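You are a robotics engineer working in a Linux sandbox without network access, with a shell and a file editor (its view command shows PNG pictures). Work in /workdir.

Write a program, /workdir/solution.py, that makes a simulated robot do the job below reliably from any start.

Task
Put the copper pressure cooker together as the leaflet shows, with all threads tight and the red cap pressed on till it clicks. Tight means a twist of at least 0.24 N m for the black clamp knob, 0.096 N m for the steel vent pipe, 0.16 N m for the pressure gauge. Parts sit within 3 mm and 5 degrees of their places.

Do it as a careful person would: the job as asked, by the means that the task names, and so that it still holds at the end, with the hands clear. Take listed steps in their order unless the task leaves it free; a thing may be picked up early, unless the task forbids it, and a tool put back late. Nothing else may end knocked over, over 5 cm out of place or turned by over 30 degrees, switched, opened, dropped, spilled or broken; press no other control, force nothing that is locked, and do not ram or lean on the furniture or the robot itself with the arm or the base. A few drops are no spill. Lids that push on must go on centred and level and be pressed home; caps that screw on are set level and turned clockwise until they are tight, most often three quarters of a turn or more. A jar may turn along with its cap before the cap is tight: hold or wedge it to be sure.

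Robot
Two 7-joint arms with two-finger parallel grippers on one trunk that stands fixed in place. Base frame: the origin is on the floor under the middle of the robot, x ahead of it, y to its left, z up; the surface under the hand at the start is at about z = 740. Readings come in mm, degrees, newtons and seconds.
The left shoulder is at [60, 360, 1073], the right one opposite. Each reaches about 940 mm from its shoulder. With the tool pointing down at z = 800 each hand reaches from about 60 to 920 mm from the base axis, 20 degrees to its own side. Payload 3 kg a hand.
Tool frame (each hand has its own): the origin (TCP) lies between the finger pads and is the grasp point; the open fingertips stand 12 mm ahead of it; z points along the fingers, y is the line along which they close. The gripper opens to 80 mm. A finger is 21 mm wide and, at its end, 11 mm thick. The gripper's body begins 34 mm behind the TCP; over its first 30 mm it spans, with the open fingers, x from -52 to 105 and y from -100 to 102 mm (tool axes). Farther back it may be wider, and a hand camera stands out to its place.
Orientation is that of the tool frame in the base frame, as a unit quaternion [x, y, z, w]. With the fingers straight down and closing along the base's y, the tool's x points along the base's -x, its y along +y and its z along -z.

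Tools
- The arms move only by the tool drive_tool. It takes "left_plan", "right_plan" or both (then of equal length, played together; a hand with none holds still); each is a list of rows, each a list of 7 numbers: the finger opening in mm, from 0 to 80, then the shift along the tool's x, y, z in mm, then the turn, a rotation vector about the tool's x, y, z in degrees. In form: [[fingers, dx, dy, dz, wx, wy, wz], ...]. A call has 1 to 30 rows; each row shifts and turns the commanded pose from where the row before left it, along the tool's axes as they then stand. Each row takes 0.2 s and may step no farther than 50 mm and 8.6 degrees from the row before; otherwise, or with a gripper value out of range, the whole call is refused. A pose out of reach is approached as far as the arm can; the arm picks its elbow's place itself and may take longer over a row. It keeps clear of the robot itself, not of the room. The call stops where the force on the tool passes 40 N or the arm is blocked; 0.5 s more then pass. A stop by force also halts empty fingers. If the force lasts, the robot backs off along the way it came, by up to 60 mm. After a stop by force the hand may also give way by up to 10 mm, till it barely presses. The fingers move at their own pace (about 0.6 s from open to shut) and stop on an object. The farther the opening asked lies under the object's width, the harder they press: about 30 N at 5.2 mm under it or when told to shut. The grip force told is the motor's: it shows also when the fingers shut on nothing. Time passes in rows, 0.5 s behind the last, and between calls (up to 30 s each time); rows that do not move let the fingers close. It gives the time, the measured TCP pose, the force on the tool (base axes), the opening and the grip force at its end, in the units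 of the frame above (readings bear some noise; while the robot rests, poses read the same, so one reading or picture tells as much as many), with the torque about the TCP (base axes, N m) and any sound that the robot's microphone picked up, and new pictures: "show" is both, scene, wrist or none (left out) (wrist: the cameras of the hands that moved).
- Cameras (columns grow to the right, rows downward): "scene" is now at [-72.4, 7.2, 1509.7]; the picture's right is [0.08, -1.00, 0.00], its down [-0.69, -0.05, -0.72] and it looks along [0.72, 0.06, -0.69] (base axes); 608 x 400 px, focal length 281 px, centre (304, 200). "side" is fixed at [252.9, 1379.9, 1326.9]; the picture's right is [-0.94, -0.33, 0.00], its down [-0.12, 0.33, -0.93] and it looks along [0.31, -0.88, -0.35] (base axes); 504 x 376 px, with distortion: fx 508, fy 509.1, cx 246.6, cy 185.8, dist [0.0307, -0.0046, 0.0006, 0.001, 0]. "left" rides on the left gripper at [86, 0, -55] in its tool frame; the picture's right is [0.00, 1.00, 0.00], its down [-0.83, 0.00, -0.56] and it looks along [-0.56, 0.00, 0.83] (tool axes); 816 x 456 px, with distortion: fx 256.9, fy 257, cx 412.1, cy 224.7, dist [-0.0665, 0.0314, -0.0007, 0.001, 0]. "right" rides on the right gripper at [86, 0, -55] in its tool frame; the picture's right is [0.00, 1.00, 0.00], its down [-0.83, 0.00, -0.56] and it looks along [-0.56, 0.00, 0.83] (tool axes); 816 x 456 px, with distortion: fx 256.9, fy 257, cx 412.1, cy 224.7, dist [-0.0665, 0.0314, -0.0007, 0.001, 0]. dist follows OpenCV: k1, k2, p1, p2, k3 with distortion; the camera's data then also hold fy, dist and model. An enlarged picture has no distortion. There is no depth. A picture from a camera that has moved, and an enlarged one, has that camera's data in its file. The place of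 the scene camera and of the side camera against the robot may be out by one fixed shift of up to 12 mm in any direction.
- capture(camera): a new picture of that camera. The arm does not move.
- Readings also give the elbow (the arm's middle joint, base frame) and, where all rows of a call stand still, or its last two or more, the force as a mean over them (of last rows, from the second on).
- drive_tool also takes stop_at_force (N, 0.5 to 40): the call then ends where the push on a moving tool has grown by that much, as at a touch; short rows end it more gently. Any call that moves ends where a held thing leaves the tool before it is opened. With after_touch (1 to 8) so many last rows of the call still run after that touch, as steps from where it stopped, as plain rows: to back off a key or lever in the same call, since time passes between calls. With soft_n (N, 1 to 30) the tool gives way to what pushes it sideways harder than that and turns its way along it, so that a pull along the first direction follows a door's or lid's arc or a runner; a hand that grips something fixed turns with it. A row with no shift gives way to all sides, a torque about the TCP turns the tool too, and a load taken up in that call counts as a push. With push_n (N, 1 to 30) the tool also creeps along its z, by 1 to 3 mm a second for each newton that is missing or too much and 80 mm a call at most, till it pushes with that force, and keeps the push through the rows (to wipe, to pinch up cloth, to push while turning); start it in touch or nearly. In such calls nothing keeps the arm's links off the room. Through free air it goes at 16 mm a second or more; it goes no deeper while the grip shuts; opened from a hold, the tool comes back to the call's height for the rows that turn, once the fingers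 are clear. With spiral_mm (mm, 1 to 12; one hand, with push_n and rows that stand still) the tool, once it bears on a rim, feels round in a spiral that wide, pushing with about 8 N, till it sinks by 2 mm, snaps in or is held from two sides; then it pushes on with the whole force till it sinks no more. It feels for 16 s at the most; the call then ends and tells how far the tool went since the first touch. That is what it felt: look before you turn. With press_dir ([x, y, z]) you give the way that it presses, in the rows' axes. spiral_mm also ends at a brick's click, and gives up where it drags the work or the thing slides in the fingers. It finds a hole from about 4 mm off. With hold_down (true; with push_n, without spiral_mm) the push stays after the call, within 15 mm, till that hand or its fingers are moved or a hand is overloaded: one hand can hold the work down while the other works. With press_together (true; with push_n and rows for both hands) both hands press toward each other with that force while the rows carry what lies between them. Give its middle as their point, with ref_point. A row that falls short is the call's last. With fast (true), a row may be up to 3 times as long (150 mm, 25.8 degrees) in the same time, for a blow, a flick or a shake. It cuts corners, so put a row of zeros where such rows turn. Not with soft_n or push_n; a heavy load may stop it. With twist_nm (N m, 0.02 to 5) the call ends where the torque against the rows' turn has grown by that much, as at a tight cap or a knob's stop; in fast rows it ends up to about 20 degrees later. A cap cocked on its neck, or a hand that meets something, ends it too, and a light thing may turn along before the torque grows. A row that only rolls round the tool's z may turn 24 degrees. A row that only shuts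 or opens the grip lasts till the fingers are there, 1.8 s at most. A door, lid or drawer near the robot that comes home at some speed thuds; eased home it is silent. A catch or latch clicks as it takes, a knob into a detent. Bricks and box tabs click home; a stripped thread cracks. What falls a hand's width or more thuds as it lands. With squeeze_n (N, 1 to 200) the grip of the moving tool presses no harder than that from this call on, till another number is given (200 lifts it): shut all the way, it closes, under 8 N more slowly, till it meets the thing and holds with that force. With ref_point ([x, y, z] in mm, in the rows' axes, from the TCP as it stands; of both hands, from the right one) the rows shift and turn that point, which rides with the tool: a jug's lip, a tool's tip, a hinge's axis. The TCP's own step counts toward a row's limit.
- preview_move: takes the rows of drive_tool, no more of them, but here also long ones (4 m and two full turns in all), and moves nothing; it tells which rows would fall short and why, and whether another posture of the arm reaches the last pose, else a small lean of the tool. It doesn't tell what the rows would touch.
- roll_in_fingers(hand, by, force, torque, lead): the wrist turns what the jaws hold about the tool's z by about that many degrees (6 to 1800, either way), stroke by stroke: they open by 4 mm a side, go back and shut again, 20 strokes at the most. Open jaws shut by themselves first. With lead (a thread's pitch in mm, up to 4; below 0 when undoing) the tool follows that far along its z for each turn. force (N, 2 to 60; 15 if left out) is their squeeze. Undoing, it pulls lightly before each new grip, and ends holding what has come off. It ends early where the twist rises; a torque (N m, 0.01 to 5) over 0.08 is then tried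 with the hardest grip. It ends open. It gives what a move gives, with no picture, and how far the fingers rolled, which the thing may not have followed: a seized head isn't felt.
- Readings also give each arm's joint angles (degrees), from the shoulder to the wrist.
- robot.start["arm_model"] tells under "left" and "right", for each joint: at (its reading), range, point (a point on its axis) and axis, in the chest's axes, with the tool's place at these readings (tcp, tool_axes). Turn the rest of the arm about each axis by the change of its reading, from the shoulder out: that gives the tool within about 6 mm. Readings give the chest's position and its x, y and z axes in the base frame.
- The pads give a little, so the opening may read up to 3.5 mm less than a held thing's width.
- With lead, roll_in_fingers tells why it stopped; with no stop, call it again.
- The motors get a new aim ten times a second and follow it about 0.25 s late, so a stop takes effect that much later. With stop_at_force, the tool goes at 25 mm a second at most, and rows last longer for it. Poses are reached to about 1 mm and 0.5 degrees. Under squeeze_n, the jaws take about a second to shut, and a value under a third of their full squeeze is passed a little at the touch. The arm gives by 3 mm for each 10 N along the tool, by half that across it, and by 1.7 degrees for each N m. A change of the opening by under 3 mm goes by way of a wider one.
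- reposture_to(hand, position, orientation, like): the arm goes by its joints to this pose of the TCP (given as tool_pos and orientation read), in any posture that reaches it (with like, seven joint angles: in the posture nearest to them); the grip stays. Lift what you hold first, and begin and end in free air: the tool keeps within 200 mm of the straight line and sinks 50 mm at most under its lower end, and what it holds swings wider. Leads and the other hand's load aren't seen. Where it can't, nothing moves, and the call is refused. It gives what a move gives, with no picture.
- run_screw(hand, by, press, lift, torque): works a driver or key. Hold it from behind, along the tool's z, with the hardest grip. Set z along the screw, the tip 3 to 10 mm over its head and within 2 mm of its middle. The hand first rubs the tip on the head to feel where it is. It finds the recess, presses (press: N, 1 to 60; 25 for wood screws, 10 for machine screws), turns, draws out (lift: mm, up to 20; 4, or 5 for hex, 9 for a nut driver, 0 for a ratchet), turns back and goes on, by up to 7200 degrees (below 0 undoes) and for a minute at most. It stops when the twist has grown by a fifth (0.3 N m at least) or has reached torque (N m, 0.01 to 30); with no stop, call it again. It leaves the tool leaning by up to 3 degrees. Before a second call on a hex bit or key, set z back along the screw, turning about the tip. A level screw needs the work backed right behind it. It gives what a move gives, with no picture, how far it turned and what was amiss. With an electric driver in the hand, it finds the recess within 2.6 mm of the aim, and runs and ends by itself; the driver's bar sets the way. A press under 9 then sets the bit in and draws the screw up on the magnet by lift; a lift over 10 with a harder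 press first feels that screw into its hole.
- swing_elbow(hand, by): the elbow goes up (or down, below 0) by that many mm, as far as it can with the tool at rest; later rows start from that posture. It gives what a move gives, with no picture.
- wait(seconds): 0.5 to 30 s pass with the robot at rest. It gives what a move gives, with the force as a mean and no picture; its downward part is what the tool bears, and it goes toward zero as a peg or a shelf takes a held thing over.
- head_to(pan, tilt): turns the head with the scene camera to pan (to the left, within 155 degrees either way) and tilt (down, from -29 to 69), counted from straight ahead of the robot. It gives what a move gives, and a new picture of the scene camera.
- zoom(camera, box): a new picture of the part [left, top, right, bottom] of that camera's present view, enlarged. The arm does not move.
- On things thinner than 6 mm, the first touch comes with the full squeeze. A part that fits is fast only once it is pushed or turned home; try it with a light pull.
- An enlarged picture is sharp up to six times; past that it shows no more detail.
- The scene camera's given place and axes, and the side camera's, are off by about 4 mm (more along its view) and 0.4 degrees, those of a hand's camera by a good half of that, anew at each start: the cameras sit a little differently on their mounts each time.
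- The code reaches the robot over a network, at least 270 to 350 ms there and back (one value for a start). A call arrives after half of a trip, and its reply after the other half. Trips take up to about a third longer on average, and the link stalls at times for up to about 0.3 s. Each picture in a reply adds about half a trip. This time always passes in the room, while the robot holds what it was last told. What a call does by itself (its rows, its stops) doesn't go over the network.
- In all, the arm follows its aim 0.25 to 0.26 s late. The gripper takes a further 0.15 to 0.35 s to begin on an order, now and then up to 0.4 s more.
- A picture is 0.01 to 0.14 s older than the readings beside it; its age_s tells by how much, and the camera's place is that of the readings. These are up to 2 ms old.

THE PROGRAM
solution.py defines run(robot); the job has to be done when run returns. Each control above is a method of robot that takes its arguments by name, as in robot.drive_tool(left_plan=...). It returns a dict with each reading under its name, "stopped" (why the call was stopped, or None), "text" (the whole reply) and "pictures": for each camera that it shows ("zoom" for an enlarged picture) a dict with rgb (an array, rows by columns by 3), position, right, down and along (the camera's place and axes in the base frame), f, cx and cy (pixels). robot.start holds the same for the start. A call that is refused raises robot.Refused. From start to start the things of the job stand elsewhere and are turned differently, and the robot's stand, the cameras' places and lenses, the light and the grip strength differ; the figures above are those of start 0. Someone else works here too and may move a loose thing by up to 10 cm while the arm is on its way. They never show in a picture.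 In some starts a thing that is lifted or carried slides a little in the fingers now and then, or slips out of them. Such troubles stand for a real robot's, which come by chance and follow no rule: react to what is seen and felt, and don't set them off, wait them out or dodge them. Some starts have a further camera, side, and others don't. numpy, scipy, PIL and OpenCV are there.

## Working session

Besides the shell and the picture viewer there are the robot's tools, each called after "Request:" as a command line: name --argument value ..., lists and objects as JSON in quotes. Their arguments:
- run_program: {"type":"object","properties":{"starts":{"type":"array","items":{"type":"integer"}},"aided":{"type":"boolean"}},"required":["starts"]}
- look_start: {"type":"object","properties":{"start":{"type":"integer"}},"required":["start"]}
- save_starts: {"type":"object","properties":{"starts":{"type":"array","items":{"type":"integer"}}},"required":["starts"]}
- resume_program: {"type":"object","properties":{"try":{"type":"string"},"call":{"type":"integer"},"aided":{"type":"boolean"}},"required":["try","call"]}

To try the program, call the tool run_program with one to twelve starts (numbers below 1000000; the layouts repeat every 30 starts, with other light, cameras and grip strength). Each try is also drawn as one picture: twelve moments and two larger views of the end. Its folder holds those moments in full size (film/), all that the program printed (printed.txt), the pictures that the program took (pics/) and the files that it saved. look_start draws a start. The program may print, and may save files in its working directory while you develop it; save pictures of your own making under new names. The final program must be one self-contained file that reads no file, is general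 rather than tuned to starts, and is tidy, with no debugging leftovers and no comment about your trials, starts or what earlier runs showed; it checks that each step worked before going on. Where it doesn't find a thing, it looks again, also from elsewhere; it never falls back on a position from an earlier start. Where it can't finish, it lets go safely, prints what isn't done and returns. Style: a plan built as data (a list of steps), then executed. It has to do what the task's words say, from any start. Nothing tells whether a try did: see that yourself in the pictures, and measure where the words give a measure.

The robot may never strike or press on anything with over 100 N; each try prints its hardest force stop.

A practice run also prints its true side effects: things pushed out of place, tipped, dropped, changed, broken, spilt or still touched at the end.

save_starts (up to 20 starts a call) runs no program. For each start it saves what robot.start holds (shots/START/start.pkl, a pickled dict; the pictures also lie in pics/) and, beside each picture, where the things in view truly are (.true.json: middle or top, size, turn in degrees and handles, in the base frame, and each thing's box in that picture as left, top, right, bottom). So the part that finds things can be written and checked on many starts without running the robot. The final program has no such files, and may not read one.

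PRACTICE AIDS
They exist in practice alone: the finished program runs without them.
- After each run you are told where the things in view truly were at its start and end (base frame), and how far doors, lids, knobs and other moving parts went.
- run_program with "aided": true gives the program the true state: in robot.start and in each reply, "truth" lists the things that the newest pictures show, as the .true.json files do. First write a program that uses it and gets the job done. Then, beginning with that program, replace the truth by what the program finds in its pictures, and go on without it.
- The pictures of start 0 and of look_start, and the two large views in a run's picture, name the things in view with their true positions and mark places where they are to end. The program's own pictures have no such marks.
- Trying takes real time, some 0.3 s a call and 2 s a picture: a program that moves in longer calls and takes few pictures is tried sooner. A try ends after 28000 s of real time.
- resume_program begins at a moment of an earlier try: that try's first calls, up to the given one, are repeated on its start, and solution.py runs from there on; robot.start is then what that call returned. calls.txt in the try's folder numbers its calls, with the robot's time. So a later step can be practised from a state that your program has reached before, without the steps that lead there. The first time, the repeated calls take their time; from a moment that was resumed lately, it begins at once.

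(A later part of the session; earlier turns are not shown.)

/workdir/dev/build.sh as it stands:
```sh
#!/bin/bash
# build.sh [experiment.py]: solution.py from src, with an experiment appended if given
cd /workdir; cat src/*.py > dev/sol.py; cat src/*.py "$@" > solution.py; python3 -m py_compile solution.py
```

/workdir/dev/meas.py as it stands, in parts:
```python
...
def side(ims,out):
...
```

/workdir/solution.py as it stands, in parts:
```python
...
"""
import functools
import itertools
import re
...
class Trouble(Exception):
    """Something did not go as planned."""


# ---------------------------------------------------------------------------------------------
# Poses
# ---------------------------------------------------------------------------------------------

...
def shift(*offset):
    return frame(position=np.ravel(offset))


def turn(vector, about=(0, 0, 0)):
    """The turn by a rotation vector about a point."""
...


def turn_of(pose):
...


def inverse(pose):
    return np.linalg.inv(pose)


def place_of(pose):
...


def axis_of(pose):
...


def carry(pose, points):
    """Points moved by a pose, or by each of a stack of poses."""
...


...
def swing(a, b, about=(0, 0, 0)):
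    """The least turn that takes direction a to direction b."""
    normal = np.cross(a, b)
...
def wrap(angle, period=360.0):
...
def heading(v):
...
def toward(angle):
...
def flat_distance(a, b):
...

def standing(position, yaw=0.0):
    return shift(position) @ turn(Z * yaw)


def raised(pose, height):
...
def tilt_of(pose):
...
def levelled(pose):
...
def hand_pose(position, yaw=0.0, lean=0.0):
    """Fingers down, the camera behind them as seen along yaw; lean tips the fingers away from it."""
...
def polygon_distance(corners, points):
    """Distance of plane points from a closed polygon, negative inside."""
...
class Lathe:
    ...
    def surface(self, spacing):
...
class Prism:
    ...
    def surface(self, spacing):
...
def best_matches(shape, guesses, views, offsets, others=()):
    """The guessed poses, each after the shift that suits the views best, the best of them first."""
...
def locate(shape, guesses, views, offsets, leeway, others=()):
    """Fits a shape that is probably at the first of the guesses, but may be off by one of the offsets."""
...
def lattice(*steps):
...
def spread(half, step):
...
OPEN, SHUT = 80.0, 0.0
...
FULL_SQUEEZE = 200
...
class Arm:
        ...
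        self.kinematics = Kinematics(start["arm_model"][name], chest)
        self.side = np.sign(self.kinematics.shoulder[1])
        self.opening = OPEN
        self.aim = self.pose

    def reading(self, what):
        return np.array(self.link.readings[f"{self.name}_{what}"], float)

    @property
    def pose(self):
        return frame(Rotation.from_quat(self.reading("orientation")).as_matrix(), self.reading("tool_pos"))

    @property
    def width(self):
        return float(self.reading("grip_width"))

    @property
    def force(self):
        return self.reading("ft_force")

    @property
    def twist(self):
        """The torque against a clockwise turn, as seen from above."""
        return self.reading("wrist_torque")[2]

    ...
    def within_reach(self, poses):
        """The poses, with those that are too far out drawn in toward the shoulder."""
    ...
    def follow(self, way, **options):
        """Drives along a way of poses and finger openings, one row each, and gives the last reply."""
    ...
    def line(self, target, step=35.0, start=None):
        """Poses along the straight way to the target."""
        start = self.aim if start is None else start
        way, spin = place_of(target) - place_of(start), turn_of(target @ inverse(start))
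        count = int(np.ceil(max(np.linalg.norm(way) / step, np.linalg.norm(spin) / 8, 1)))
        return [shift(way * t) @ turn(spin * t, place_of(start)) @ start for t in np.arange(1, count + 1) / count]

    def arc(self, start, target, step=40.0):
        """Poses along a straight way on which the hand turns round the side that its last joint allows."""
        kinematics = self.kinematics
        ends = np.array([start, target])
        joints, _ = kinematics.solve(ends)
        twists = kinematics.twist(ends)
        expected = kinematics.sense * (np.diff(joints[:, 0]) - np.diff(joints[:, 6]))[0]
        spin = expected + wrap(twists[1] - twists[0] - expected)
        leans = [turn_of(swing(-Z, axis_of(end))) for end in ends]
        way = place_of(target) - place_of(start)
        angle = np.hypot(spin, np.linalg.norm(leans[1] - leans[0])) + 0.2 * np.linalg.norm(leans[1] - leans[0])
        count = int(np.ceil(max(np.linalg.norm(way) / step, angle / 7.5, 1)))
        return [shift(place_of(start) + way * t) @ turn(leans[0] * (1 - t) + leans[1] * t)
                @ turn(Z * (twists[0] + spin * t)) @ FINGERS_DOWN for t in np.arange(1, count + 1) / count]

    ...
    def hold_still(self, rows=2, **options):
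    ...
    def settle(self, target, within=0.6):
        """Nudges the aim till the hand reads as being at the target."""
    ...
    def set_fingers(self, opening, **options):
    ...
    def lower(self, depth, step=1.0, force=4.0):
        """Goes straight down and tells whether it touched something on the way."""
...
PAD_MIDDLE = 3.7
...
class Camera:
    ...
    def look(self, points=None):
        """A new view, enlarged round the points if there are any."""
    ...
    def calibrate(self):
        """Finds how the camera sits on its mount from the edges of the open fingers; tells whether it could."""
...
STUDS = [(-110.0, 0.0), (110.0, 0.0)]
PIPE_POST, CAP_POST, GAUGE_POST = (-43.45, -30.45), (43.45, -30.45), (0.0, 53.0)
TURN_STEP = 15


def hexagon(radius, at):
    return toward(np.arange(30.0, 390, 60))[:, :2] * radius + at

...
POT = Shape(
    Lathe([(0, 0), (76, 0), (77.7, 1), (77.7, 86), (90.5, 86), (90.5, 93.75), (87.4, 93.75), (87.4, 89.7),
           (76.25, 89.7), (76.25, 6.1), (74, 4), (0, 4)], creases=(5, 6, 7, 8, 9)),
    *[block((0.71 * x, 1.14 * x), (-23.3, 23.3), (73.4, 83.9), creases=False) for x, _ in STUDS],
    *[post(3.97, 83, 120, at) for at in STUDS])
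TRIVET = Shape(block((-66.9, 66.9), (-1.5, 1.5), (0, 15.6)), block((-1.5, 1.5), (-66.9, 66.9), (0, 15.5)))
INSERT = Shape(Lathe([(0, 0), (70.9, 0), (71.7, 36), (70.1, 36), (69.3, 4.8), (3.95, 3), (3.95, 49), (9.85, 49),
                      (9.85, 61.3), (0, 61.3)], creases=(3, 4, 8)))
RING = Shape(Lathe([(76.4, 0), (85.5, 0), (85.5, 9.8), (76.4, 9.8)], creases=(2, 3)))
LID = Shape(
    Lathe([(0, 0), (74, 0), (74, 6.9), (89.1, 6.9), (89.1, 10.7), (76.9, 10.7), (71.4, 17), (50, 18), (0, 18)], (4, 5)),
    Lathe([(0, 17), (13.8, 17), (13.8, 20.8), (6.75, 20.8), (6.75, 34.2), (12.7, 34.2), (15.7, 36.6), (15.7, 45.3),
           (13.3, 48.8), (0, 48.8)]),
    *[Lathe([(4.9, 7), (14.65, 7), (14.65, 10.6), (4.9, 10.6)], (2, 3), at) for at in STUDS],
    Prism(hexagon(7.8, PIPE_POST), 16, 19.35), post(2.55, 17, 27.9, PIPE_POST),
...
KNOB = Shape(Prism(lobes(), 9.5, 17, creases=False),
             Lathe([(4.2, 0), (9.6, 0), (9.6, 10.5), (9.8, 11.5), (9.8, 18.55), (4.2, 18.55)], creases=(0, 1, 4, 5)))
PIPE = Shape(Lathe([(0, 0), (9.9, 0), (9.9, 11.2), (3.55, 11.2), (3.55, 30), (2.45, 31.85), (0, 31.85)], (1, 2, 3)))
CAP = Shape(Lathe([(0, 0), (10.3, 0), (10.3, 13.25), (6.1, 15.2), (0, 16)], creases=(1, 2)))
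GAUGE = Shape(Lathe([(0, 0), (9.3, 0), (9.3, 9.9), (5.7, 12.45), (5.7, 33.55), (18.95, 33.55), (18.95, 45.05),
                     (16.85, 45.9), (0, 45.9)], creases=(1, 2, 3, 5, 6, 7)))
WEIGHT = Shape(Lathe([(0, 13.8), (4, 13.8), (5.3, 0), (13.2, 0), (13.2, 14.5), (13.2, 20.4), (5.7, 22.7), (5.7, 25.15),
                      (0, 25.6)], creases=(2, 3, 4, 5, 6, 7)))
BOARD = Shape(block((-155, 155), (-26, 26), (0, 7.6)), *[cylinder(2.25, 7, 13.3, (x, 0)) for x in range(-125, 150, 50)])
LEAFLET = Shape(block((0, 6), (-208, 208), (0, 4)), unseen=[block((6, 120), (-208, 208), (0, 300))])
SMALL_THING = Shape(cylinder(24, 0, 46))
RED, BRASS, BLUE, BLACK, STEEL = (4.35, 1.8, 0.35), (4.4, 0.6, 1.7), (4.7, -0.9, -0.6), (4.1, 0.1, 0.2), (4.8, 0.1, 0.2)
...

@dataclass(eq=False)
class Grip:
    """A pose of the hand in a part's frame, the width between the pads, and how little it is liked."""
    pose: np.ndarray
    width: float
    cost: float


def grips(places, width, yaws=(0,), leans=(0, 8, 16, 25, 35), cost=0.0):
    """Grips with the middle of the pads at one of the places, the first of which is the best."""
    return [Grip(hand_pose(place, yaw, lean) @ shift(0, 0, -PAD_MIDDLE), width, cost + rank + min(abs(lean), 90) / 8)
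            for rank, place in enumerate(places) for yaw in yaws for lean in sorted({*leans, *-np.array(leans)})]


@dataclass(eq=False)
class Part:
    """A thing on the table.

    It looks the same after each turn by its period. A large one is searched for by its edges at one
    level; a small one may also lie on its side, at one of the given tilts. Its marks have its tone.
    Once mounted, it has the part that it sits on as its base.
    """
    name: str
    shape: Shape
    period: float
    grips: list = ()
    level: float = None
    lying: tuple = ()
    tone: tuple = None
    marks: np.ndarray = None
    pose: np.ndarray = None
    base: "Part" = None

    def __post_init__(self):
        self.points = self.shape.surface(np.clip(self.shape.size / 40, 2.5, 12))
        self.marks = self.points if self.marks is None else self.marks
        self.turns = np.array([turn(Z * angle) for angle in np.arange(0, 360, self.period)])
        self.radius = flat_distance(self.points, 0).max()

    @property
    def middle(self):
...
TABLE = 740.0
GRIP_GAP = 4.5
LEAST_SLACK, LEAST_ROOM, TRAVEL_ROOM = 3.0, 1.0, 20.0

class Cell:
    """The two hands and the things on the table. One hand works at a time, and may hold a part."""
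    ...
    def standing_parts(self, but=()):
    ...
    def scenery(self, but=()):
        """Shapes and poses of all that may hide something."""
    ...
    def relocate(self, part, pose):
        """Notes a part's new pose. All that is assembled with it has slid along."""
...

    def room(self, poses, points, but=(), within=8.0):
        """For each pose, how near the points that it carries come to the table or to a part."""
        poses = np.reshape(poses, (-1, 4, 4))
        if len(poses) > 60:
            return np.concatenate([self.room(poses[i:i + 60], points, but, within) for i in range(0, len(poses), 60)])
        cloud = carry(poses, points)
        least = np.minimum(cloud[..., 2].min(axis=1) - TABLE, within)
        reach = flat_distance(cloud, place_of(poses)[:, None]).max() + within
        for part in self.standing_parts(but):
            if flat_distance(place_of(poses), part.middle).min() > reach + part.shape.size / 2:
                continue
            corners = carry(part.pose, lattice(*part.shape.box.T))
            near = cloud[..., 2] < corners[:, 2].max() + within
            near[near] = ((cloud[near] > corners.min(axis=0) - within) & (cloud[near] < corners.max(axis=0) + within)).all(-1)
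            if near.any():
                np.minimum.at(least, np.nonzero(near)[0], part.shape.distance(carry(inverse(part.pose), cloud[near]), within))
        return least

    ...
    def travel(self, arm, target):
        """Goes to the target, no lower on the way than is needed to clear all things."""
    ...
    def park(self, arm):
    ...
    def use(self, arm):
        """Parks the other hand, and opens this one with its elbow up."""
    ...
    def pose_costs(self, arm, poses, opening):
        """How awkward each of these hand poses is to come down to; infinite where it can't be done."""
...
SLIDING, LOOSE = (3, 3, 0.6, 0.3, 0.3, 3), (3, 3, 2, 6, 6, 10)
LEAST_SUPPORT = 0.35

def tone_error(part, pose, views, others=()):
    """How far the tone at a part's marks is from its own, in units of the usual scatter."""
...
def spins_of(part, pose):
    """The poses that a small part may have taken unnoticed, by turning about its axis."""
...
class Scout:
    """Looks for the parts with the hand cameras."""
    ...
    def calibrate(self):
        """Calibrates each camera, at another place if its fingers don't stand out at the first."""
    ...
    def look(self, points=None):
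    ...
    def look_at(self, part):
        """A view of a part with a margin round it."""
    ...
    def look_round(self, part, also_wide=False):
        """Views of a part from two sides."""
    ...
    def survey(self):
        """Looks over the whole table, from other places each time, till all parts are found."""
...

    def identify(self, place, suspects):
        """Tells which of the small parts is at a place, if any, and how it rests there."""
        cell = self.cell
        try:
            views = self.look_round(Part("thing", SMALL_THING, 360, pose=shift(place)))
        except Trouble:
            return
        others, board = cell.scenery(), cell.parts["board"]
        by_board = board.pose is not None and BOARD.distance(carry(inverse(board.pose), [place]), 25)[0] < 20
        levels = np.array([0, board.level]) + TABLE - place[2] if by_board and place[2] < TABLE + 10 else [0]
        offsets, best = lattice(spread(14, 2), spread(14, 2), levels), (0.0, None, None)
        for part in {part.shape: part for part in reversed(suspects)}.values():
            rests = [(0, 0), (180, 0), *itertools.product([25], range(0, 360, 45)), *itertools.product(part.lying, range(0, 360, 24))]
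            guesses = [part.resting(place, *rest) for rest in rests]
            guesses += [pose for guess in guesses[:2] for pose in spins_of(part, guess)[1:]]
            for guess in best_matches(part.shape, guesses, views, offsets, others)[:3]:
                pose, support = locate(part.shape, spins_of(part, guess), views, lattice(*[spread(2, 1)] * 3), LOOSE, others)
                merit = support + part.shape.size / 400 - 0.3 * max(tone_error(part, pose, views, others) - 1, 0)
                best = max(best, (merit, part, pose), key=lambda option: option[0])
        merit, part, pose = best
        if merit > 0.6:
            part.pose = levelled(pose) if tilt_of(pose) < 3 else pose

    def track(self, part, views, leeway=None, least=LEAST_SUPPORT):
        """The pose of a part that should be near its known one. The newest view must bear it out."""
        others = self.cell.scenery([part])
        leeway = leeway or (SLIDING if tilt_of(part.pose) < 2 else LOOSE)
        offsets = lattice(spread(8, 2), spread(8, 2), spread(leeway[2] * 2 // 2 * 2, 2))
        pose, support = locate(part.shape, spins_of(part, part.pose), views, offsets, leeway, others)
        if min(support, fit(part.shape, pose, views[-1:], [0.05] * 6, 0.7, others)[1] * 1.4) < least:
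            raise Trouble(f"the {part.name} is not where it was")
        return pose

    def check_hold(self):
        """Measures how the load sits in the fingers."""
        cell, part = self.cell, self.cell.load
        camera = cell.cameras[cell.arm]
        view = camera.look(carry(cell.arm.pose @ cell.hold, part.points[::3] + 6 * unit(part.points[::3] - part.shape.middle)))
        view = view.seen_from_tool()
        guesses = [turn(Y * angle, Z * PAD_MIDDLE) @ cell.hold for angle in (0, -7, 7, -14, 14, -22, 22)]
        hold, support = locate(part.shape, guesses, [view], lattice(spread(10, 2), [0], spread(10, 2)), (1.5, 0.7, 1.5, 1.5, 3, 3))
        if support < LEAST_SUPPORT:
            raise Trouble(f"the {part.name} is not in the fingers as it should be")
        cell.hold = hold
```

```bash
cd /workdir && cat > dev/ed.py <<'E'
def sub(path,a,b):
    path='/workdir/src/'+path+'.py' if '/' not in path else path
    s=open(path).read(); assert s.count(a)==1,(path,a[:80],s.count(a)); open(path,'w').write(s.replace(a,b))
def between(path,a,b,new):
    path='/workdir/src/'+path+'.py' if '/' not in path else path
    s=open(path).read(); assert s.count(a)==1,(path,a,s.count(a)); i=s.index(a); j=len(s) if b is None else s.index(b,i); open(path,'w').write(s[:i]+new+s[j:])
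E
cd dev && python3 - <<'E'
from ed import *
between('f_parts','@dataclass(eq=False)\nclass Grip',None,'''@dataclass(eq=False)
class Grip:
    """A pose of the hand in a part's frame, the width between the pads, and how little it is liked."""
    pose: np.ndarray
    width: float
    cost: float

    @property
    def opening(self):
        return self.width + 2 * GRIP_GAP if self.width else SHUT


def grips(places, width, yaws=(0,), leans=SMALL_LEANS, shallows=(0,), cost=0.0):
    """Grips with the pads at one of the places, the first of which is the best, or held back by one of the shallows."""
    return [Grip(hand_pose(place, yaw, lean) @ shift(0, 0, -PAD_MIDDLE - shallow), width, cost + rank + min(abs(lean), 90) / 8 + shallow / 4)
            for rank, place in enumerate(places) for yaw in yaws for lean in leans for shallow in shallows]


def fingertips_over(place):
    """Poses of the shut hand with the lowest edge of its fingertips at a place."""
    return [Grip(hand_pose(place, 0, lean) @ shift(-8.8 * np.sign(lean), 0, -12.5), SHUT, abs(lean) / 2) for lean in SMALL_LEANS]


@dataclass(eq=False)
class Part:
    """A thing on the table.

    It looks the same after each turn by its period. A large one is searched for by its edges at one
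    level; a small one may also lie on its side, at one of the given tilts. Its marks have its tone.
    Once mounted, it has a seat on another part, its base, and may have been turned down a thread.
    """
    name: str
    shape: Shape
    period: float
    grips: list = ()
    level: float = None
    lying: tuple = ()
    tone: tuple = None
    marks: np.ndarray = None
    pose: np.ndarray = None
    base: "Part" = None
    seat: "Seat" = None
    turned: float = 0.0

    def __post_init__(self):
        self.points = self.shape.surface(np.clip(self.shape.size / 40, 2.5, 12))
        self.marks = self.points if self.marks is None else self.marks
        self.round = self.period < 90
        self.turns = np.array([turn(Z * angle) for angle in np.arange(0, 360, TURN_STEP if self.round else self.period)])
        self.radius = flat_distance(self.points, 0).max()

    @property
    def middle(self):
        return carry(self.pose, self.shape.middle)

    @property
    def root(self):
        return self.base.root if self.base else self

    def resting(self, place, tilt=0.0, yaw=0.0):
        """The pose with its middle over a place and its lowest point at that height."""
        pose = turn(Z * yaw) @ turn(Y * tilt)
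        foot = carry(pose, self.shape.middle * Z) * [1, 1, 0] + Z * carry(pose, self.points)[:, 2].min()
        return shift(place - foot) @ pose

    def motion(self, start, goal):
        """The least motion that takes it from one pose to another, or to one that is just as good."""
        here, there = carry(start, self.shape.middle * Z), carry(goal, self.shape.middle * Z)
        motion = shift(there - here) @ swing(axis_of(start), axis_of(goal), here)
        spin = 0.0 if self.round else wrap(heading((inverse(goal) @ motion @ start)[:3, 0]), self.period)
        return turn(-spin * axis_of(goal), there) @ motion


@dataclass
class Thread:
    """Pitch, the turn down to the seat, the least torque, and the torque that 1 N of squeeze passes on."""
    pitch: float
    turn: float
    torque: float
    friction: float


@dataclass
class Seat:
    """The place of a part's foot in the frame of its base.

    Coming down, the foot may first meet the base at the entry height. Merely set on, it rests at the
    rest height. Where the hand can't follow it down, it is let go from no more than the drop.
    """
    base: str
    place: tuple
    entry: float
    rest: float = None
    drop: float = 0.0
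    thread: Thread = None

    def pose(self, base, height=None):
        return base.pose @ shift(*self.place[:2], self.place[2] if height is None else height)


def kit():
    """The things on the table, by name."""

    def round_grips(heights, width):
        return grips(np.outer(heights, Z), width, leans=ALL_LEANS, shallows=(0, 4.5))

    collar = toward(np.arange(0.0, 360, 20)) * 8.5 + [*CAP_POST, 19.5]
    parts = [
        Part("pot", POT, 180, level=89),
        Part("ring", RING, TURN_STEP, grips([(0, 81, 12.5)], 9, yaws=(0, 180)), level=9.8, tone=BLUE),
        Part("lid", LID, 360, grips([(0, 0, 41)], 31.4, range(0, 360, TURN_STEP)), level=12, tone=RED, marks=collar),
        Part("insert", INSERT, TURN_STEP, grips([(0, 0, 55)], 19.7), level=36, tone=STEEL),
        Part("trivet", TRIVET, 90, grips([(0, 0, 19.5)], 24, yaws=(45,), leans=(0,))
             + grips([(16, 0, 19.5), (-16, 0, 19.5)], 3.5, cost=2), level=15.6),
        Part("board", BOARD, 180, level=7.6),
        Part("leaflet", LEAFLET, 360, level=2),
        *[Part(name, KNOB, 60, round_grips((16, 13), 35.8), lying=(90, 49), tone=BLACK) for name in ("first knob", "second knob")],
        Part("vent pipe", PIPE, TURN_STEP, round_grips((11, 6), 19.8), lying=(90, 108), tone=STEEL),
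        Part("cap", CAP, TURN_STEP, round_grips((11.5, 7), 20.6), lying=(90,), tone=RED),
        Part("gauge", GAUGE, TURN_STEP, round_grips((39.5, 36.5), 37.9), lying=(74, 90), tone=STEEL),
        Part("weight", WEIGHT, TURN_STEP, round_grips((14, 10), 26.4), lying=(90,), tone=BRASS)]
    return {part.name: part for part in parts}
''')
sub('f_parts',"TURN_STEP = 15\n","""TURN_STEP = 15
GRIP_GAP = 4.5
SMALL_LEANS = (0, 8, -8, 16, -16, 25, -25, 35, -35)
ALL_LEANS = (*SMALL_LEANS, *range(45, 170, 10), *range(-45, -170, -10), 180)
""")
sub('g_cell',"GRIP_GAP = 4.5\n","")
sub('g_cell','''    def room(self, poses''','''    @contextlib.contextmanager
    def supposing(self, part, pose):
        """Lets a part count as being at another pose for a while."""
        actual, part.pose = part.pose, pose
        yield
        part.pose = actual

    def room(self, poses''')
sub('a_geometry',"import functools\n","import contextlib\nimport functools\n")
between('i_scout','    def identify(self','    def track(self','''    def identify(self, place, suspects):
        """Tells which of the small parts is at a place, if any, and how it rests there."""
        cell = self.cell
        try:
            views = self.look_round(Part("thing", SMALL_THING, 360, pose=shift(place)))
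        except Trouble:
            return
        others, board = cell.scenery(), cell.parts["board"]
        by_board = board.pose is not None and BOARD.distance(carry(inverse(board.pose), [place]), 25)[0] < 20
        levels = np.array([0, board.level]) + TABLE - place[2] if by_board and place[2] < TABLE + 10 else [0]
        offsets = lattice(spread(14, 2), spread(14, 2), levels)

        def rated(part, guess, offsets=lattice(*[spread(2, 1)] * 3)):
            pose, support = locate(part.shape, spins_of(part, guess), views, offsets, LOOSE, others)
            return support + part.shape.size / 400 - 0.3 * max(tone_error(part, pose, views, others) - 1, 0), part, pose

        options = [(0.0, None, None)]
        for part in {part.shape: part for part in reversed(suspects)}.values():
            rests = [(0, 0), (180, 0), *itertools.product([25], range(0, 360, 45)), *itertools.product(part.lying, range(0, 360, 24))]
            guesses = [part.resting(place, *rest) for rest in rests]
            guesses += [pose for guess in guesses[:2] for pose in spins_of(part, guess)[1:]]
            options += [rated(part, guess) for guess in best_matches(part.shape, guesses, views, offsets, others)[:3]
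                        if tone_error(part, guess, views, others) < 2.5]
        merit, part, pose = max(options, key=lambda option: option[0])
        if part:
            reverse = rated(part, pose @ turn(Y * 180, part.shape.middle), np.outer(spread(8, 1), axis_of(pose)))
            merit, part, pose = reverse if reverse[0] > merit else (merit, part, pose)
        if merit > LEAST_MERIT:
            part.pose = levelled(pose) if tilt_of(pose) < 3 else pose

''')
sub('i_scout',"LEAST_SUPPORT = 0.35","LEAST_SUPPORT, LEAST_MERIT = 0.35, 0.55")
sub('i_scout',"guesses = [turn(Y * angle, Z * PAD_MIDDLE) @ cell.hold for angle in (0, -7, 7, -14, 14, -22, 22)]",
 "guesses = [turn(Y * angle, Z * PAD_MIDDLE) @ hold for angle in (0, -7, 7, -14, 14, -22, 22) for hold in spins_of(part, cell.hold)]")
E
cat > ../src/j_planner.py <<'E'


# ---------------------------------------------------------------------------------------------
# Choosing the hand and the grip
# ---------------------------------------------------------------------------------------------

RELAY_COST = 8.0
SHORTEST_STROKE, LONGEST_STROKE = 45, 240


@dataclass
class Stance:
    """A pose of the hand at a part: how far the part still has to fall, and how far the hand can turn it from there."""
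    cost: float
    hand: np.ndarray = None
    drop: float = 0.0
    stroke: float = 0.0


class Station:
    """A pose at which a part is taken, put down or turned. Short strokes add up to stroke_cost."""

    def __init__(self, cell, part, pose, drop=0.0, stroke_cost=0.0):
        self.cell, self.part, self.pose, self.stroke_cost = cell, part, pose, stroke_cost
        self.drops, self.stances = np.arange(0, drop + 1, 2.0), {}

    def stance(self, arm, grip):
        """The best way for that hand to be here with that grip."""
        if (arm, grip) not in self.stances:
            hands = np.array([raised(self.pose @ self.part.turns @ grip.pose, drop) for drop in self.drops])
            with self.cell.supposing(self.part, self.pose):
                costs = self.cell.pose_costs(arm, hands.reshape(-1, 4, 4), grip.opening).reshape(hands.shape[:2])
            strokes, going = np.zeros(costs.shape), np.isfinite(costs)
            if self.stroke_cost:
                for steps in range(1, LONGEST_STROKE // TURN_STEP + 1):
                    going &= np.isfinite(np.roll(costs, steps, axis=1))
                    strokes += TURN_STEP * going
                costs = costs + np.where(strokes >= SHORTEST_STROKE, self.stroke_cost * SHORTEST_STROKE / strokes.clip(1), np.inf)
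            costs = costs + self.drops[:, None] / 3
            best = np.unravel_index(costs.argmin(), costs.shape)
            self.stances[arm, grip] = Stance(costs[best], hands[best], self.drops[best[0]], strokes[best])
        return self.stances[arm, grip]


@dataclass
class Move:
    """One hand's visit to some stations, all with the same grip."""
    cost: float
    arm: Arm = None
    grip: Grip = None
    stations: tuple = ()

    @property
    def stances(self):
        return [station.stance(self.arm, self.grip) for station in self.stations]


class Planner:
    """Finds the moves that take a part to where it belongs."""

    def __init__(self, cell):
        self.cell = cell

    def cheapest(self, grips, stations, limit=np.inf):
        """The best move over these stations that costs less than the limit; its cost is infinite if there is none."""
        best = Move(np.inf)
        for grip, arm in itertools.product(sorted(grips, key=lambda grip: grip.cost), self.cell.arms):
            cost = grip.cost + 0.2 * (arm is not self.cell.arm)
            for station in stations:
                if cost < limit:
                    cost += station.stance(arm, grip).cost
            if cost < limit:
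                best, limit = Move(cost, arm, grip, stations), cost
        return best

    def free_place(self, part, arms, reach):
        """The place on the table with the most room for a part, within so much reach of these arms."""
        cell = self.cell
        places = lattice(np.arange(450, 950, 12), np.arange(-600, 600, 12), [TABLE])
        things = cKDTree(np.concatenate([carry(other.pose, other.points)[:, :2] for other in cell.standing_parts([part])]))
        room = np.minimum(things.query(places[:, :2])[0], -polygon_distance(cell.table_top.corners, places[:, :2]) - 15) - part.radius
        distance = np.max([flat_distance(places, arm.kinematics.shoulder) for arm in arms], axis=0)
        merit = room.clip(None, 70) - 2 * (distance - reach).clip(0) - flat_distance(places, part.middle) / 50
        return places[np.where(room > 12, merit, -np.inf).argmax()] if room.max() > 12 else None

    def stopovers(self, part, tilt):
        """Stations on free places of the table, with the part upright or on its side."""
        cell = self.cell
        places = [self.free_place(part, arms, 620 if tilt else 760) for arms in (cell.arms[:1], cell.arms[1:], cell.arms)]
        yaws = range(0, 360, 90) if tilt else [heading(part.pose[:3, 0])]
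        return [Station(cell, part, part.resting(place, tilt, yaw)) for place in places if place is not None for yaw in yaws]

    def first_move(self, part, targets):
        """The first move of the cheapest route to one of the targets. A part may be put down and gripped anew on the way."""
        source = Station(self.cell, part, part.pose)
        best, limit = None, np.inf
        for tilts in [(), (0,), (90,), (90, 0)] if part.lying and tilt_of(part.pose) > 45 else [(), (0,)]:
            if limit <= RELAY_COST * len(tilts):
                break
            for route in itertools.product([source], *[self.stopovers(part, tilt) for tilt in tilts], targets):
                cost, moves = RELAY_COST * len(tilts), []
                for leg in zip(route, route[1:]):
                    if cost < limit:
                        moves.append(self.cheapest(part.grips, leg, limit - cost))
                        cost += moves[-1].cost
                if cost < limit:
                    best, limit = moves[0], cost
        if best is None:
            raise Trouble(f"no hand can move the {part.name} from where it is")
        return best

    def visit(self, part, grips, pose, stroke_cost=0.0):
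        """The best way to work on a part at a pose."""
        move = self.cheapest(grips, [Station(self.cell, part, pose, stroke_cost=stroke_cost)])
        if move.arm is None:
            raise Trouble(f"no hand can get at the {part.name}")
        return move

    def in_the_way(self, part):
        """The loose things that would be caught if this part were lifted."""
        lifted = np.array([raised(part.pose, height) for height in (4, 8, 14, 22, 32)])
        return [other for other in self.cell.standing_parts([part]) if other.grips and not other.base
                and part.shape.distance(carry(inverse(lifted) @ other.pose, other.points).reshape(-1, 3), 3).min() < 1.5
                and other.middle[2] > carry(part.pose, part.points)[:, 2].min() + 4 and other.radius < part.radius]
E
cat > ../src/k_fitter.py <<'E'


# ---------------------------------------------------------------------------------------------
# Handling the parts
# ---------------------------------------------------------------------------------------------

TOLERANCE, TILT_TOLERANCE = 2.8, 4.5
GENTLE, CAREFUL = 4.0, 8.0


class Fitter:
    """The steps of the job. Each raises Trouble if it did not work, and can then be begun again."""

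    def __init__(self, cell):
        self.cell, self.scout, self.planner = cell, Scout(cell), Planner(cell)
        self.origin = None

    def approach(self, part, move, hand):
        """Brings the hand down to a pose at a part, following the part as it is seen; gives the pose reached."""
        cell, arm = self.cell, move.arm
        cell.use(arm)
        cell.travel(arm, raised(hand, 110))
        views = []
        for height in (45, 12):
            views.append(self.scout.look_at(part))
            hand = self.renew(part, views) @ hand
            arm.opening = move.grip.opening
            if arm.move(raised(hand, height), 5, stop_at_force=CAREFUL)["stopped"]:
                raise Trouble(f"the hand met something over the {part.name}")
        arm.settle(raised(hand, 12))
        if not arm.lower(12, 2, CAREFUL):
            arm.settle(hand)
        elif place_of(arm.pose)[2] > hand[2, 3] + 3:
            raise Trouble(f"the fingers met something beside the {part.name}")
        return hand

    def renew(self, part, views, leeway=None):
        """Takes a part's pose from new views and gives the motion from the old one."""
        try:
            pose = self.scout.track(part, views, leeway)
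        except Trouble:
            if part.lying and not part.base:
                part.pose = None
            raise
        motion = part.motion(part.pose, pose)
        self.cell.relocate(part, pose)
        return motion

    def take(self, part, move):
        cell, arm = self.cell, move.arm
        self.approach(part, move, move.stances[0].hand)
        arm.set_fingers(SHUT, squeeze_n=FULL_SQUEEZE)
        if not -6 < arm.width - move.grip.width < 2:
            raise Trouble(f"the fingers shut to {arm.width:.0f} mm on the {part.name}")
        cell.load, cell.hold, self.origin = part, inverse(arm.pose) @ part.pose, part.pose
        if arm.move(raised(arm.aim, 30), 5, stop_at_force=15)["stopped"]:
            raise Trouble(f"the {part.name} does not come up")
        self.scout.check_hold()

    def let_go(self):
        """Opens the fingers a little and draws them up."""
        cell, arm = self.cell, self.cell.arm
        if cell.load:
            cell.load.pose, cell.load = arm.pose @ cell.hold, None
        arm.set_fingers(max(arm.width + 2 * GRIP_GAP * (arm.opening == SHUT), arm.opening))
        arm.follow(arm.within_reach(arm.line(raised(arm.aim, 60), 10)))

    def put_down(self, hand, pose):
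        """Sets the load down at a pose on the table, with the hand about as given."""
        cell, arm, part = self.cell, self.cell.arm, self.cell.load
        cell.travel(arm, raised(part.motion(hand @ cell.hold, pose) @ hand, 25))
        self.scout.check_hold()
        arm.move(raised(part.motion(hand @ cell.hold, pose) @ hand, 12), 5, stop_at_force=CAREFUL)
        arm.lower(18, 1.5, GENTLE)
        self.let_go()
        if part.lying:
            place, part.pose = part.middle * [1, 1, 0] + Z * TABLE, None
            self.scout.identify(place, [part])
            if part.pose is None:
                raise Trouble(f"the {part.name} is not where it was put down")

    def fetch(self, part, targets):
        """Takes a part up with a grip in which it can go to one of the targets, and gives that move."""
        for other in self.planner.in_the_way(part):
            move = self.fetch(other, self.planner.stopovers(other, 0))
            self.put_down(move.stances[1].hand, move.stations[1].pose)
        for _ in range(4):
            move = self.planner.first_move(part, targets)
            self.take(part, move)
            if move.stations[1] in targets:
                return move
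            self.put_down(move.stances[1].hand, move.stations[1].pose)
        raise Trouble(f"the {part.name} can't be brought into a grip that suits")

    def set_on(self, part, seat, stance):
        """Lowers the load onto its seat, lined up with the base as the camera sees both."""
        cell, arm, base = self.cell, self.cell.arm, self.cell.parts[seat.base]
        rest = (seat.rest or seat.place[2]) + stance.drop
        play = np.clip((seat.entry - rest) / 2, 1.8, 3.0)

        def hand(height):
            return part.motion(stance.hand @ cell.hold, seat.pose(base, height)) @ stance.hand

        def excess():
            return (inverse(base.pose) @ arm.pose @ cell.hold)[2, 3] - rest

        cell.travel(arm, hand(seat.entry + 55))
        for _ in range(3):
            views = []
            for height in (18, 4):
                views += [self.scout.look(carry(seat.pose(base, seat.entry), lattice(*[(-part.radius - 12, part.radius + 12)] * 2, (-15, 3)))),
                          self.scout.look()]
                self.renew(base, views)
                self.scout.check_hold()
                if arm.move(hand(seat.entry + height), 5, stop_at_force=CAREFUL)["stopped"]:
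                    raise Trouble(f"the {part.name} met something over its place")
            arm.settle(hand(seat.entry + 4), 0.4)
            touched = arm.lower(excess() + 3 * (not stance.drop), np.clip(excess() / 25, 1, 2), GENTLE)
            if seat.thread and touched:
                self.twist(arm.aim, seat.pose(base), min(stance.stroke, 120), push_n=5, press_dir=arm.down)
            elif seat.rest and touched:
                arm.hold_still(6, push_n=CAREFUL, press_dir=arm.down)
            if excess() < play or seat.rest and not seat.thread and excess() < seat.entry - rest + 1:
                return
            if arm.move(raised(arm.aim, seat.entry + 45 - rest - excess()), 3, stop_at_force=CAREFUL)["stopped"]:
                return
            cell.travel(arm, hand(seat.entry + 45))
        raise Trouble(f"the {part.name} does not go down onto its seat")

    def twist(self, start, axis, angle, **options):
        """Turns the hand from a start pose clockwise about the axis of a pose."""
        arm = self.cell.arm
        if tilt_of(start) > 178:
            way = [start @ turn(Z * angle * t) for t in steps_up_to(1, abs(angle) / 24)]
        else:
            way = [turn(-Z * angle * t, place_of(axis)) @ start for t in steps_up_to(1, abs(angle) / 8)]
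        if arm.follow(way + way[-1:], **options)["stopped"]:
            raise Trouble("the hand was stopped in a turn")

    def inspect(self, part, height=None, tilt_tolerance=TILT_TOLERANCE):
        """Checks from two sides that a part sits at its seat."""
        views = self.scout.look_round(part, also_wide=True)
        self.renew(part.base, views)
        try:
            part.pose = self.scout.track(part, views, LOOSE)
        except Trouble:
            part.pose = part.base = None
            raise
        motion = part.motion(part.pose, part.seat.pose(part.base, height))
        distance, angle = np.linalg.norm(carry(motion, part.middle) - part.middle), np.linalg.norm(turn_of(motion))
        if distance > TOLERANCE or angle > tilt_tolerance:
            raise Misplaced(f"the {part.name} is {distance:.1f} mm and {angle:.1f} degrees off its place")

    def mount(self, part, seat):
        """Puts a part on its seat."""
        cell, base = self.cell, self.cell.parts[seat.base]
        if not part.base:
            twins = [other for other in cell.standing_parts() if other.shape is part.shape and not other.base]
            nearest = min(twins, key=lambda twin: flat_distance(twin.middle, place_of(seat.pose(base))))
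            part.pose, nearest.pose = nearest.pose, part.pose
            target = Station(cell, part, seat.pose(base, seat.rest), seat.drop, 3.0 if seat.thread else 0.0)
            stance = self.fetch(part, [target]).stances[1]
            self.set_on(part, seat, stance)
            self.let_go()
            part.pose = part.motion(part.pose, seat.pose(base, seat.rest)) @ part.pose
            part.base, part.seat, part.turned = base, seat, min(stance.stroke, 120)
        try:
            self.inspect(part, seat.rest, 10 if seat.rest else TILT_TOLERANCE)
        except Misplaced:
            part.base = None
            raise

    def screw(self, part, short_by=None):
        """Turns a part down its thread till it is tight, or only till it is so many degrees short of its seat."""
        cell, thread, seat = self.cell, part.seat.thread, part.seat
        goal = 1.2 * thread.torque + 0.035
        squeeze = 1.15 * goal / thread.friction
        move = self.planner.visit(part, part.grips, seat.pose(part.base), stroke_cost=16)
        arm, stance = move.arm, move.stances[0]
        level = levelled(part.pose)
        self.approach(part, move, part.motion(move.stations[0].pose, level) @ stance.hand)
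        probed = False
        while part.turned < thread.turn + 1500:
            hand = part.motion(move.stations[0].pose, levelled(part.pose)) @ stance.hand
            arm.follow(arm.line(hand, 3))
            arm.settle(hand)
            start, to_go = arm.aim, thread.turn - (short_by or 0) - part.turned
            if to_go <= 0 and short_by:
                return self.let_go()
            if to_go > 0 or probed:
                angle, probed = min(stance.stroke, to_go + 30 if to_go > 0 else 360), False
                arm.follow([SHUT, raised(start, -thread.pitch * angle / 360)], squeeze_n=max(0.6 * squeeze, 8))
                self.twist(arm.aim, part.pose, angle)
                part.turned += angle
                part.pose = raised(part.pose, -min(thread.pitch * angle / 360, max((inverse(seat.pose(part.base)) @ part.pose)[2, 3], 0)))
            else:
                torques = self.try_torque(part, squeeze, goal)
                if sum(torque >= goal for torque in torques) >= 2:
                    self.let_go()
                    return self.inspect(part)
                angle, probed = 4.0 * len(torques), np.mean(torques[-3:]) < 0.45 * goal
                part.turned += 0 if probed else 200
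                squeeze *= 1.0 if probed else 1.18
            arm.set_fingers(move.grip.opening)
            views = [self.scout.look_at(part)]
            self.twist(arm.aim, part.pose, -angle)
            self.renew(part, views + [self.scout.look_at(part)], (2, 2, 1, 1, 1, 10))
        raise Trouble(f"the {part.name} does not get tight")

    def try_torque(self, part, squeeze, goal):
        """Turns in small steps till the torque has twice reached the goal or stays low; gives the torques."""
        arm, torques = self.cell.arm, []
        arm.set_fingers(SHUT, squeeze_n=min(squeeze, FULL_SQUEEZE))
        while len(torques) < SHORTEST_STROKE // 4 and sum(torque >= goal for torque in torques) < 2:
            arm.follow([turn(-Z * 4, place_of(part.pose)) @ arm.aim])
            torques.append(arm.torque_about(place_of(part.pose)))
            if len(torques) > 3 and np.mean(torques[-3:]) < 0.25 * goal:
                break
        return torques

    def press(self, part, forces):
        """Presses a part home with the shut fingers, harder each time, till it has clicked."""
        move = self.planner.visit(part, fingertips_over(Z * (part.shape.box[1, 2] + 4)), part.pose)
        arm = move.arm
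        hand = self.approach(part, move, move.stances[0].hand)
        for force in forces:
            arm.lower(14, 1, GENTLE)
            arm.hold_still(10, push_n=force, press_dir=arm.down)
            arm.move(hand, 3)
            if [sound for sound in self.cell.link.sounds if sound in ("snap", "pop")][-1:] == ["snap"]:
                self.let_go()
                part.pose = part.motion(part.pose, part.seat.pose(part.base)) @ part.pose
                return self.inspect(part)
        raise Trouble(f"the {part.name} has not clicked")

    def recover(self):
        """Frees the hand after some trouble, putting its load back where it came from."""
        cell, arm, part = self.cell, self.cell.arm, self.cell.load
        if part and arm.width > 1.5:
            hand = self.origin @ inverse(cell.hold)
            arm.follow(arm.within_reach(arm.line(raised(arm.aim, 30), 5)), stop_at_force=15)
            cell.travel(arm, raised(hand, 40))
            arm.lower(50, 2, GENTLE)
        self.let_go()
        if part and part.lying:
            part.pose = None
E
cat > ../src/l_plan.py <<'E'


# ---------------------------------------------------------------------------------------------
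# The job
# ---------------------------------------------------------------------------------------------

ATTEMPTS = 5
KNOB_THREAD = Thread(pitch=1.25, turn=2200, torque=0.24, friction=0.016)
PIPE_THREAD = Thread(pitch=1.0, turn=1080, torque=0.096, friction=0.008)
GAUGE_THREAD = Thread(pitch=1.5, turn=1080, torque=0.16, friction=0.0175)

PLAN = [
    ("mount", "trivet", Seat("pot", (0, 0, 4.7), entry=93.75, drop=58)),
    ("mount", "insert", Seat("pot", (0, 0, 21.3), entry=93.75, drop=8)),
    ("mount", "ring", Seat("pot", (0, 0, 89.8), entry=93.75, drop=4)),
    ("mount", "lid", Seat("pot", (0, 0, 94), entry=113)),
    ("mount", "first knob", Seat("pot", (*STUDS[0], 104.7), entry=120, rest=113.4, thread=KNOB_THREAD)),
    ("screw", "first knob", 350),
    ("mount", "second knob", Seat("pot", (*STUDS[1], 104.7), entry=120, rest=113.4, thread=KNOB_THREAD)),
    ("screw", "second knob", 200),
    ("screw", "first knob"),
    ("screw", "second knob"),
    ("screw", "first knob"),
    ("mount", "vent pipe", Seat("lid", (*PIPE_POST, 19.9), entry=27.9, rest=23, thread=PIPE_THREAD)),
    ("screw", "vent pipe"),
    ("mount", "cap", Seat("lid", (*CAP_POST, 20.4), entry=27.3, rest=24)),
    ("press", "cap", (17, 21, 25)),
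    ("mount", "gauge", Seat("lid", (*GAUGE_POST, 19.9), entry=28.7, rest=24.6, thread=GAUGE_THREAD)),
    ("screw", "gauge"),
    ("mount", "weight", Seat("lid", (*PIPE_POST, 37.4), entry=51.3)),
]


def run(robot):
    cell = Cell(robot)
    fitter, steps = Fitter(cell), list(PLAN)
    try:
        fitter.scout.calibrate()
        fitter.scout.survey()
        failures = 0
        while steps:
            action, name, *settings = steps[0]
            try:
                getattr(fitter, action)(cell.parts[name], *settings)
                steps, failures = steps[1:], 0
            except Trouble as trouble:
                failures += 1
                if failures == ATTEMPTS:
                    raise
                print(f"Trying again: {trouble}.")
                fitter.recover()
                fitter.scout.survey()
    except Trouble as trouble:
        print(f"Giving up: {trouble}. Not done: {', '.join(f'{action} {name}' for action, name, *_ in steps)}.")
        fitter.recover()
    for arm in cell.arms:
        cell.park(arm)
E
python3 - <<'E'
from ed import *
sub('a_geometry','''    """Something did not go as planned."""
''','''    """Something did not go as planned."""


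class Misplaced(Trouble):
    """A part is seen near its seat, but not on it."""
''')
sub('a_geometry','def standing(','''def steps_up_to(end, count):
    """At least so many even steps from zero to the end, zero left out."""
    count = max(int(np.ceil(count - 1e-6)), 1)
    return end * np.arange(1, count + 1) / count


def standing(''')
sub('d_arm','''    @property
    def twist(self):
        """The torque against a clockwise turn, as seen from above."""
        return self.reading("wrist_torque")[2]
''','''    @property
    def down(self):
        """Straight down, in the tool's axes."""
        return [float(v) for v in -self.aim[2, :3]]

    def torque_about(self, point):
        """The torque against a clockwise turn about the upright through a point."""
        return (self.reading("wrist_torque") + np.cross(place_of(self.pose) - point, self.force) / 1000)[2]
''')
sub('d_arm','''        count = int(np.ceil(max(np.linalg.norm(way) / step, np.linalg.norm(spin) / 8, 1)))
        return [shift(way * t) @ turn(spin * t, place_of(start)) @ start for t in np.arange(1, count + 1) / count]''',
'''        return [shift(way * t) @ turn(spin * t, place_of(start)) @ start
                for t in steps_up_to(1, max(np.linalg.norm(way) / step, np.linalg.norm(spin) / 8))]''')
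sub('d_arm','''        count = int(np.ceil(max(np.linalg.norm(way) / step, angle / 7.5, 1)))
''','')
sub('d_arm',"for t in np.arange(1, count + 1) / count]","for t in steps_up_to(1, max(np.linalg.norm(way) / step, angle / 7.5))]")
E
cd .. && dev/build.sh && wc -l solution.py
```

```text
1846 solution.py
```

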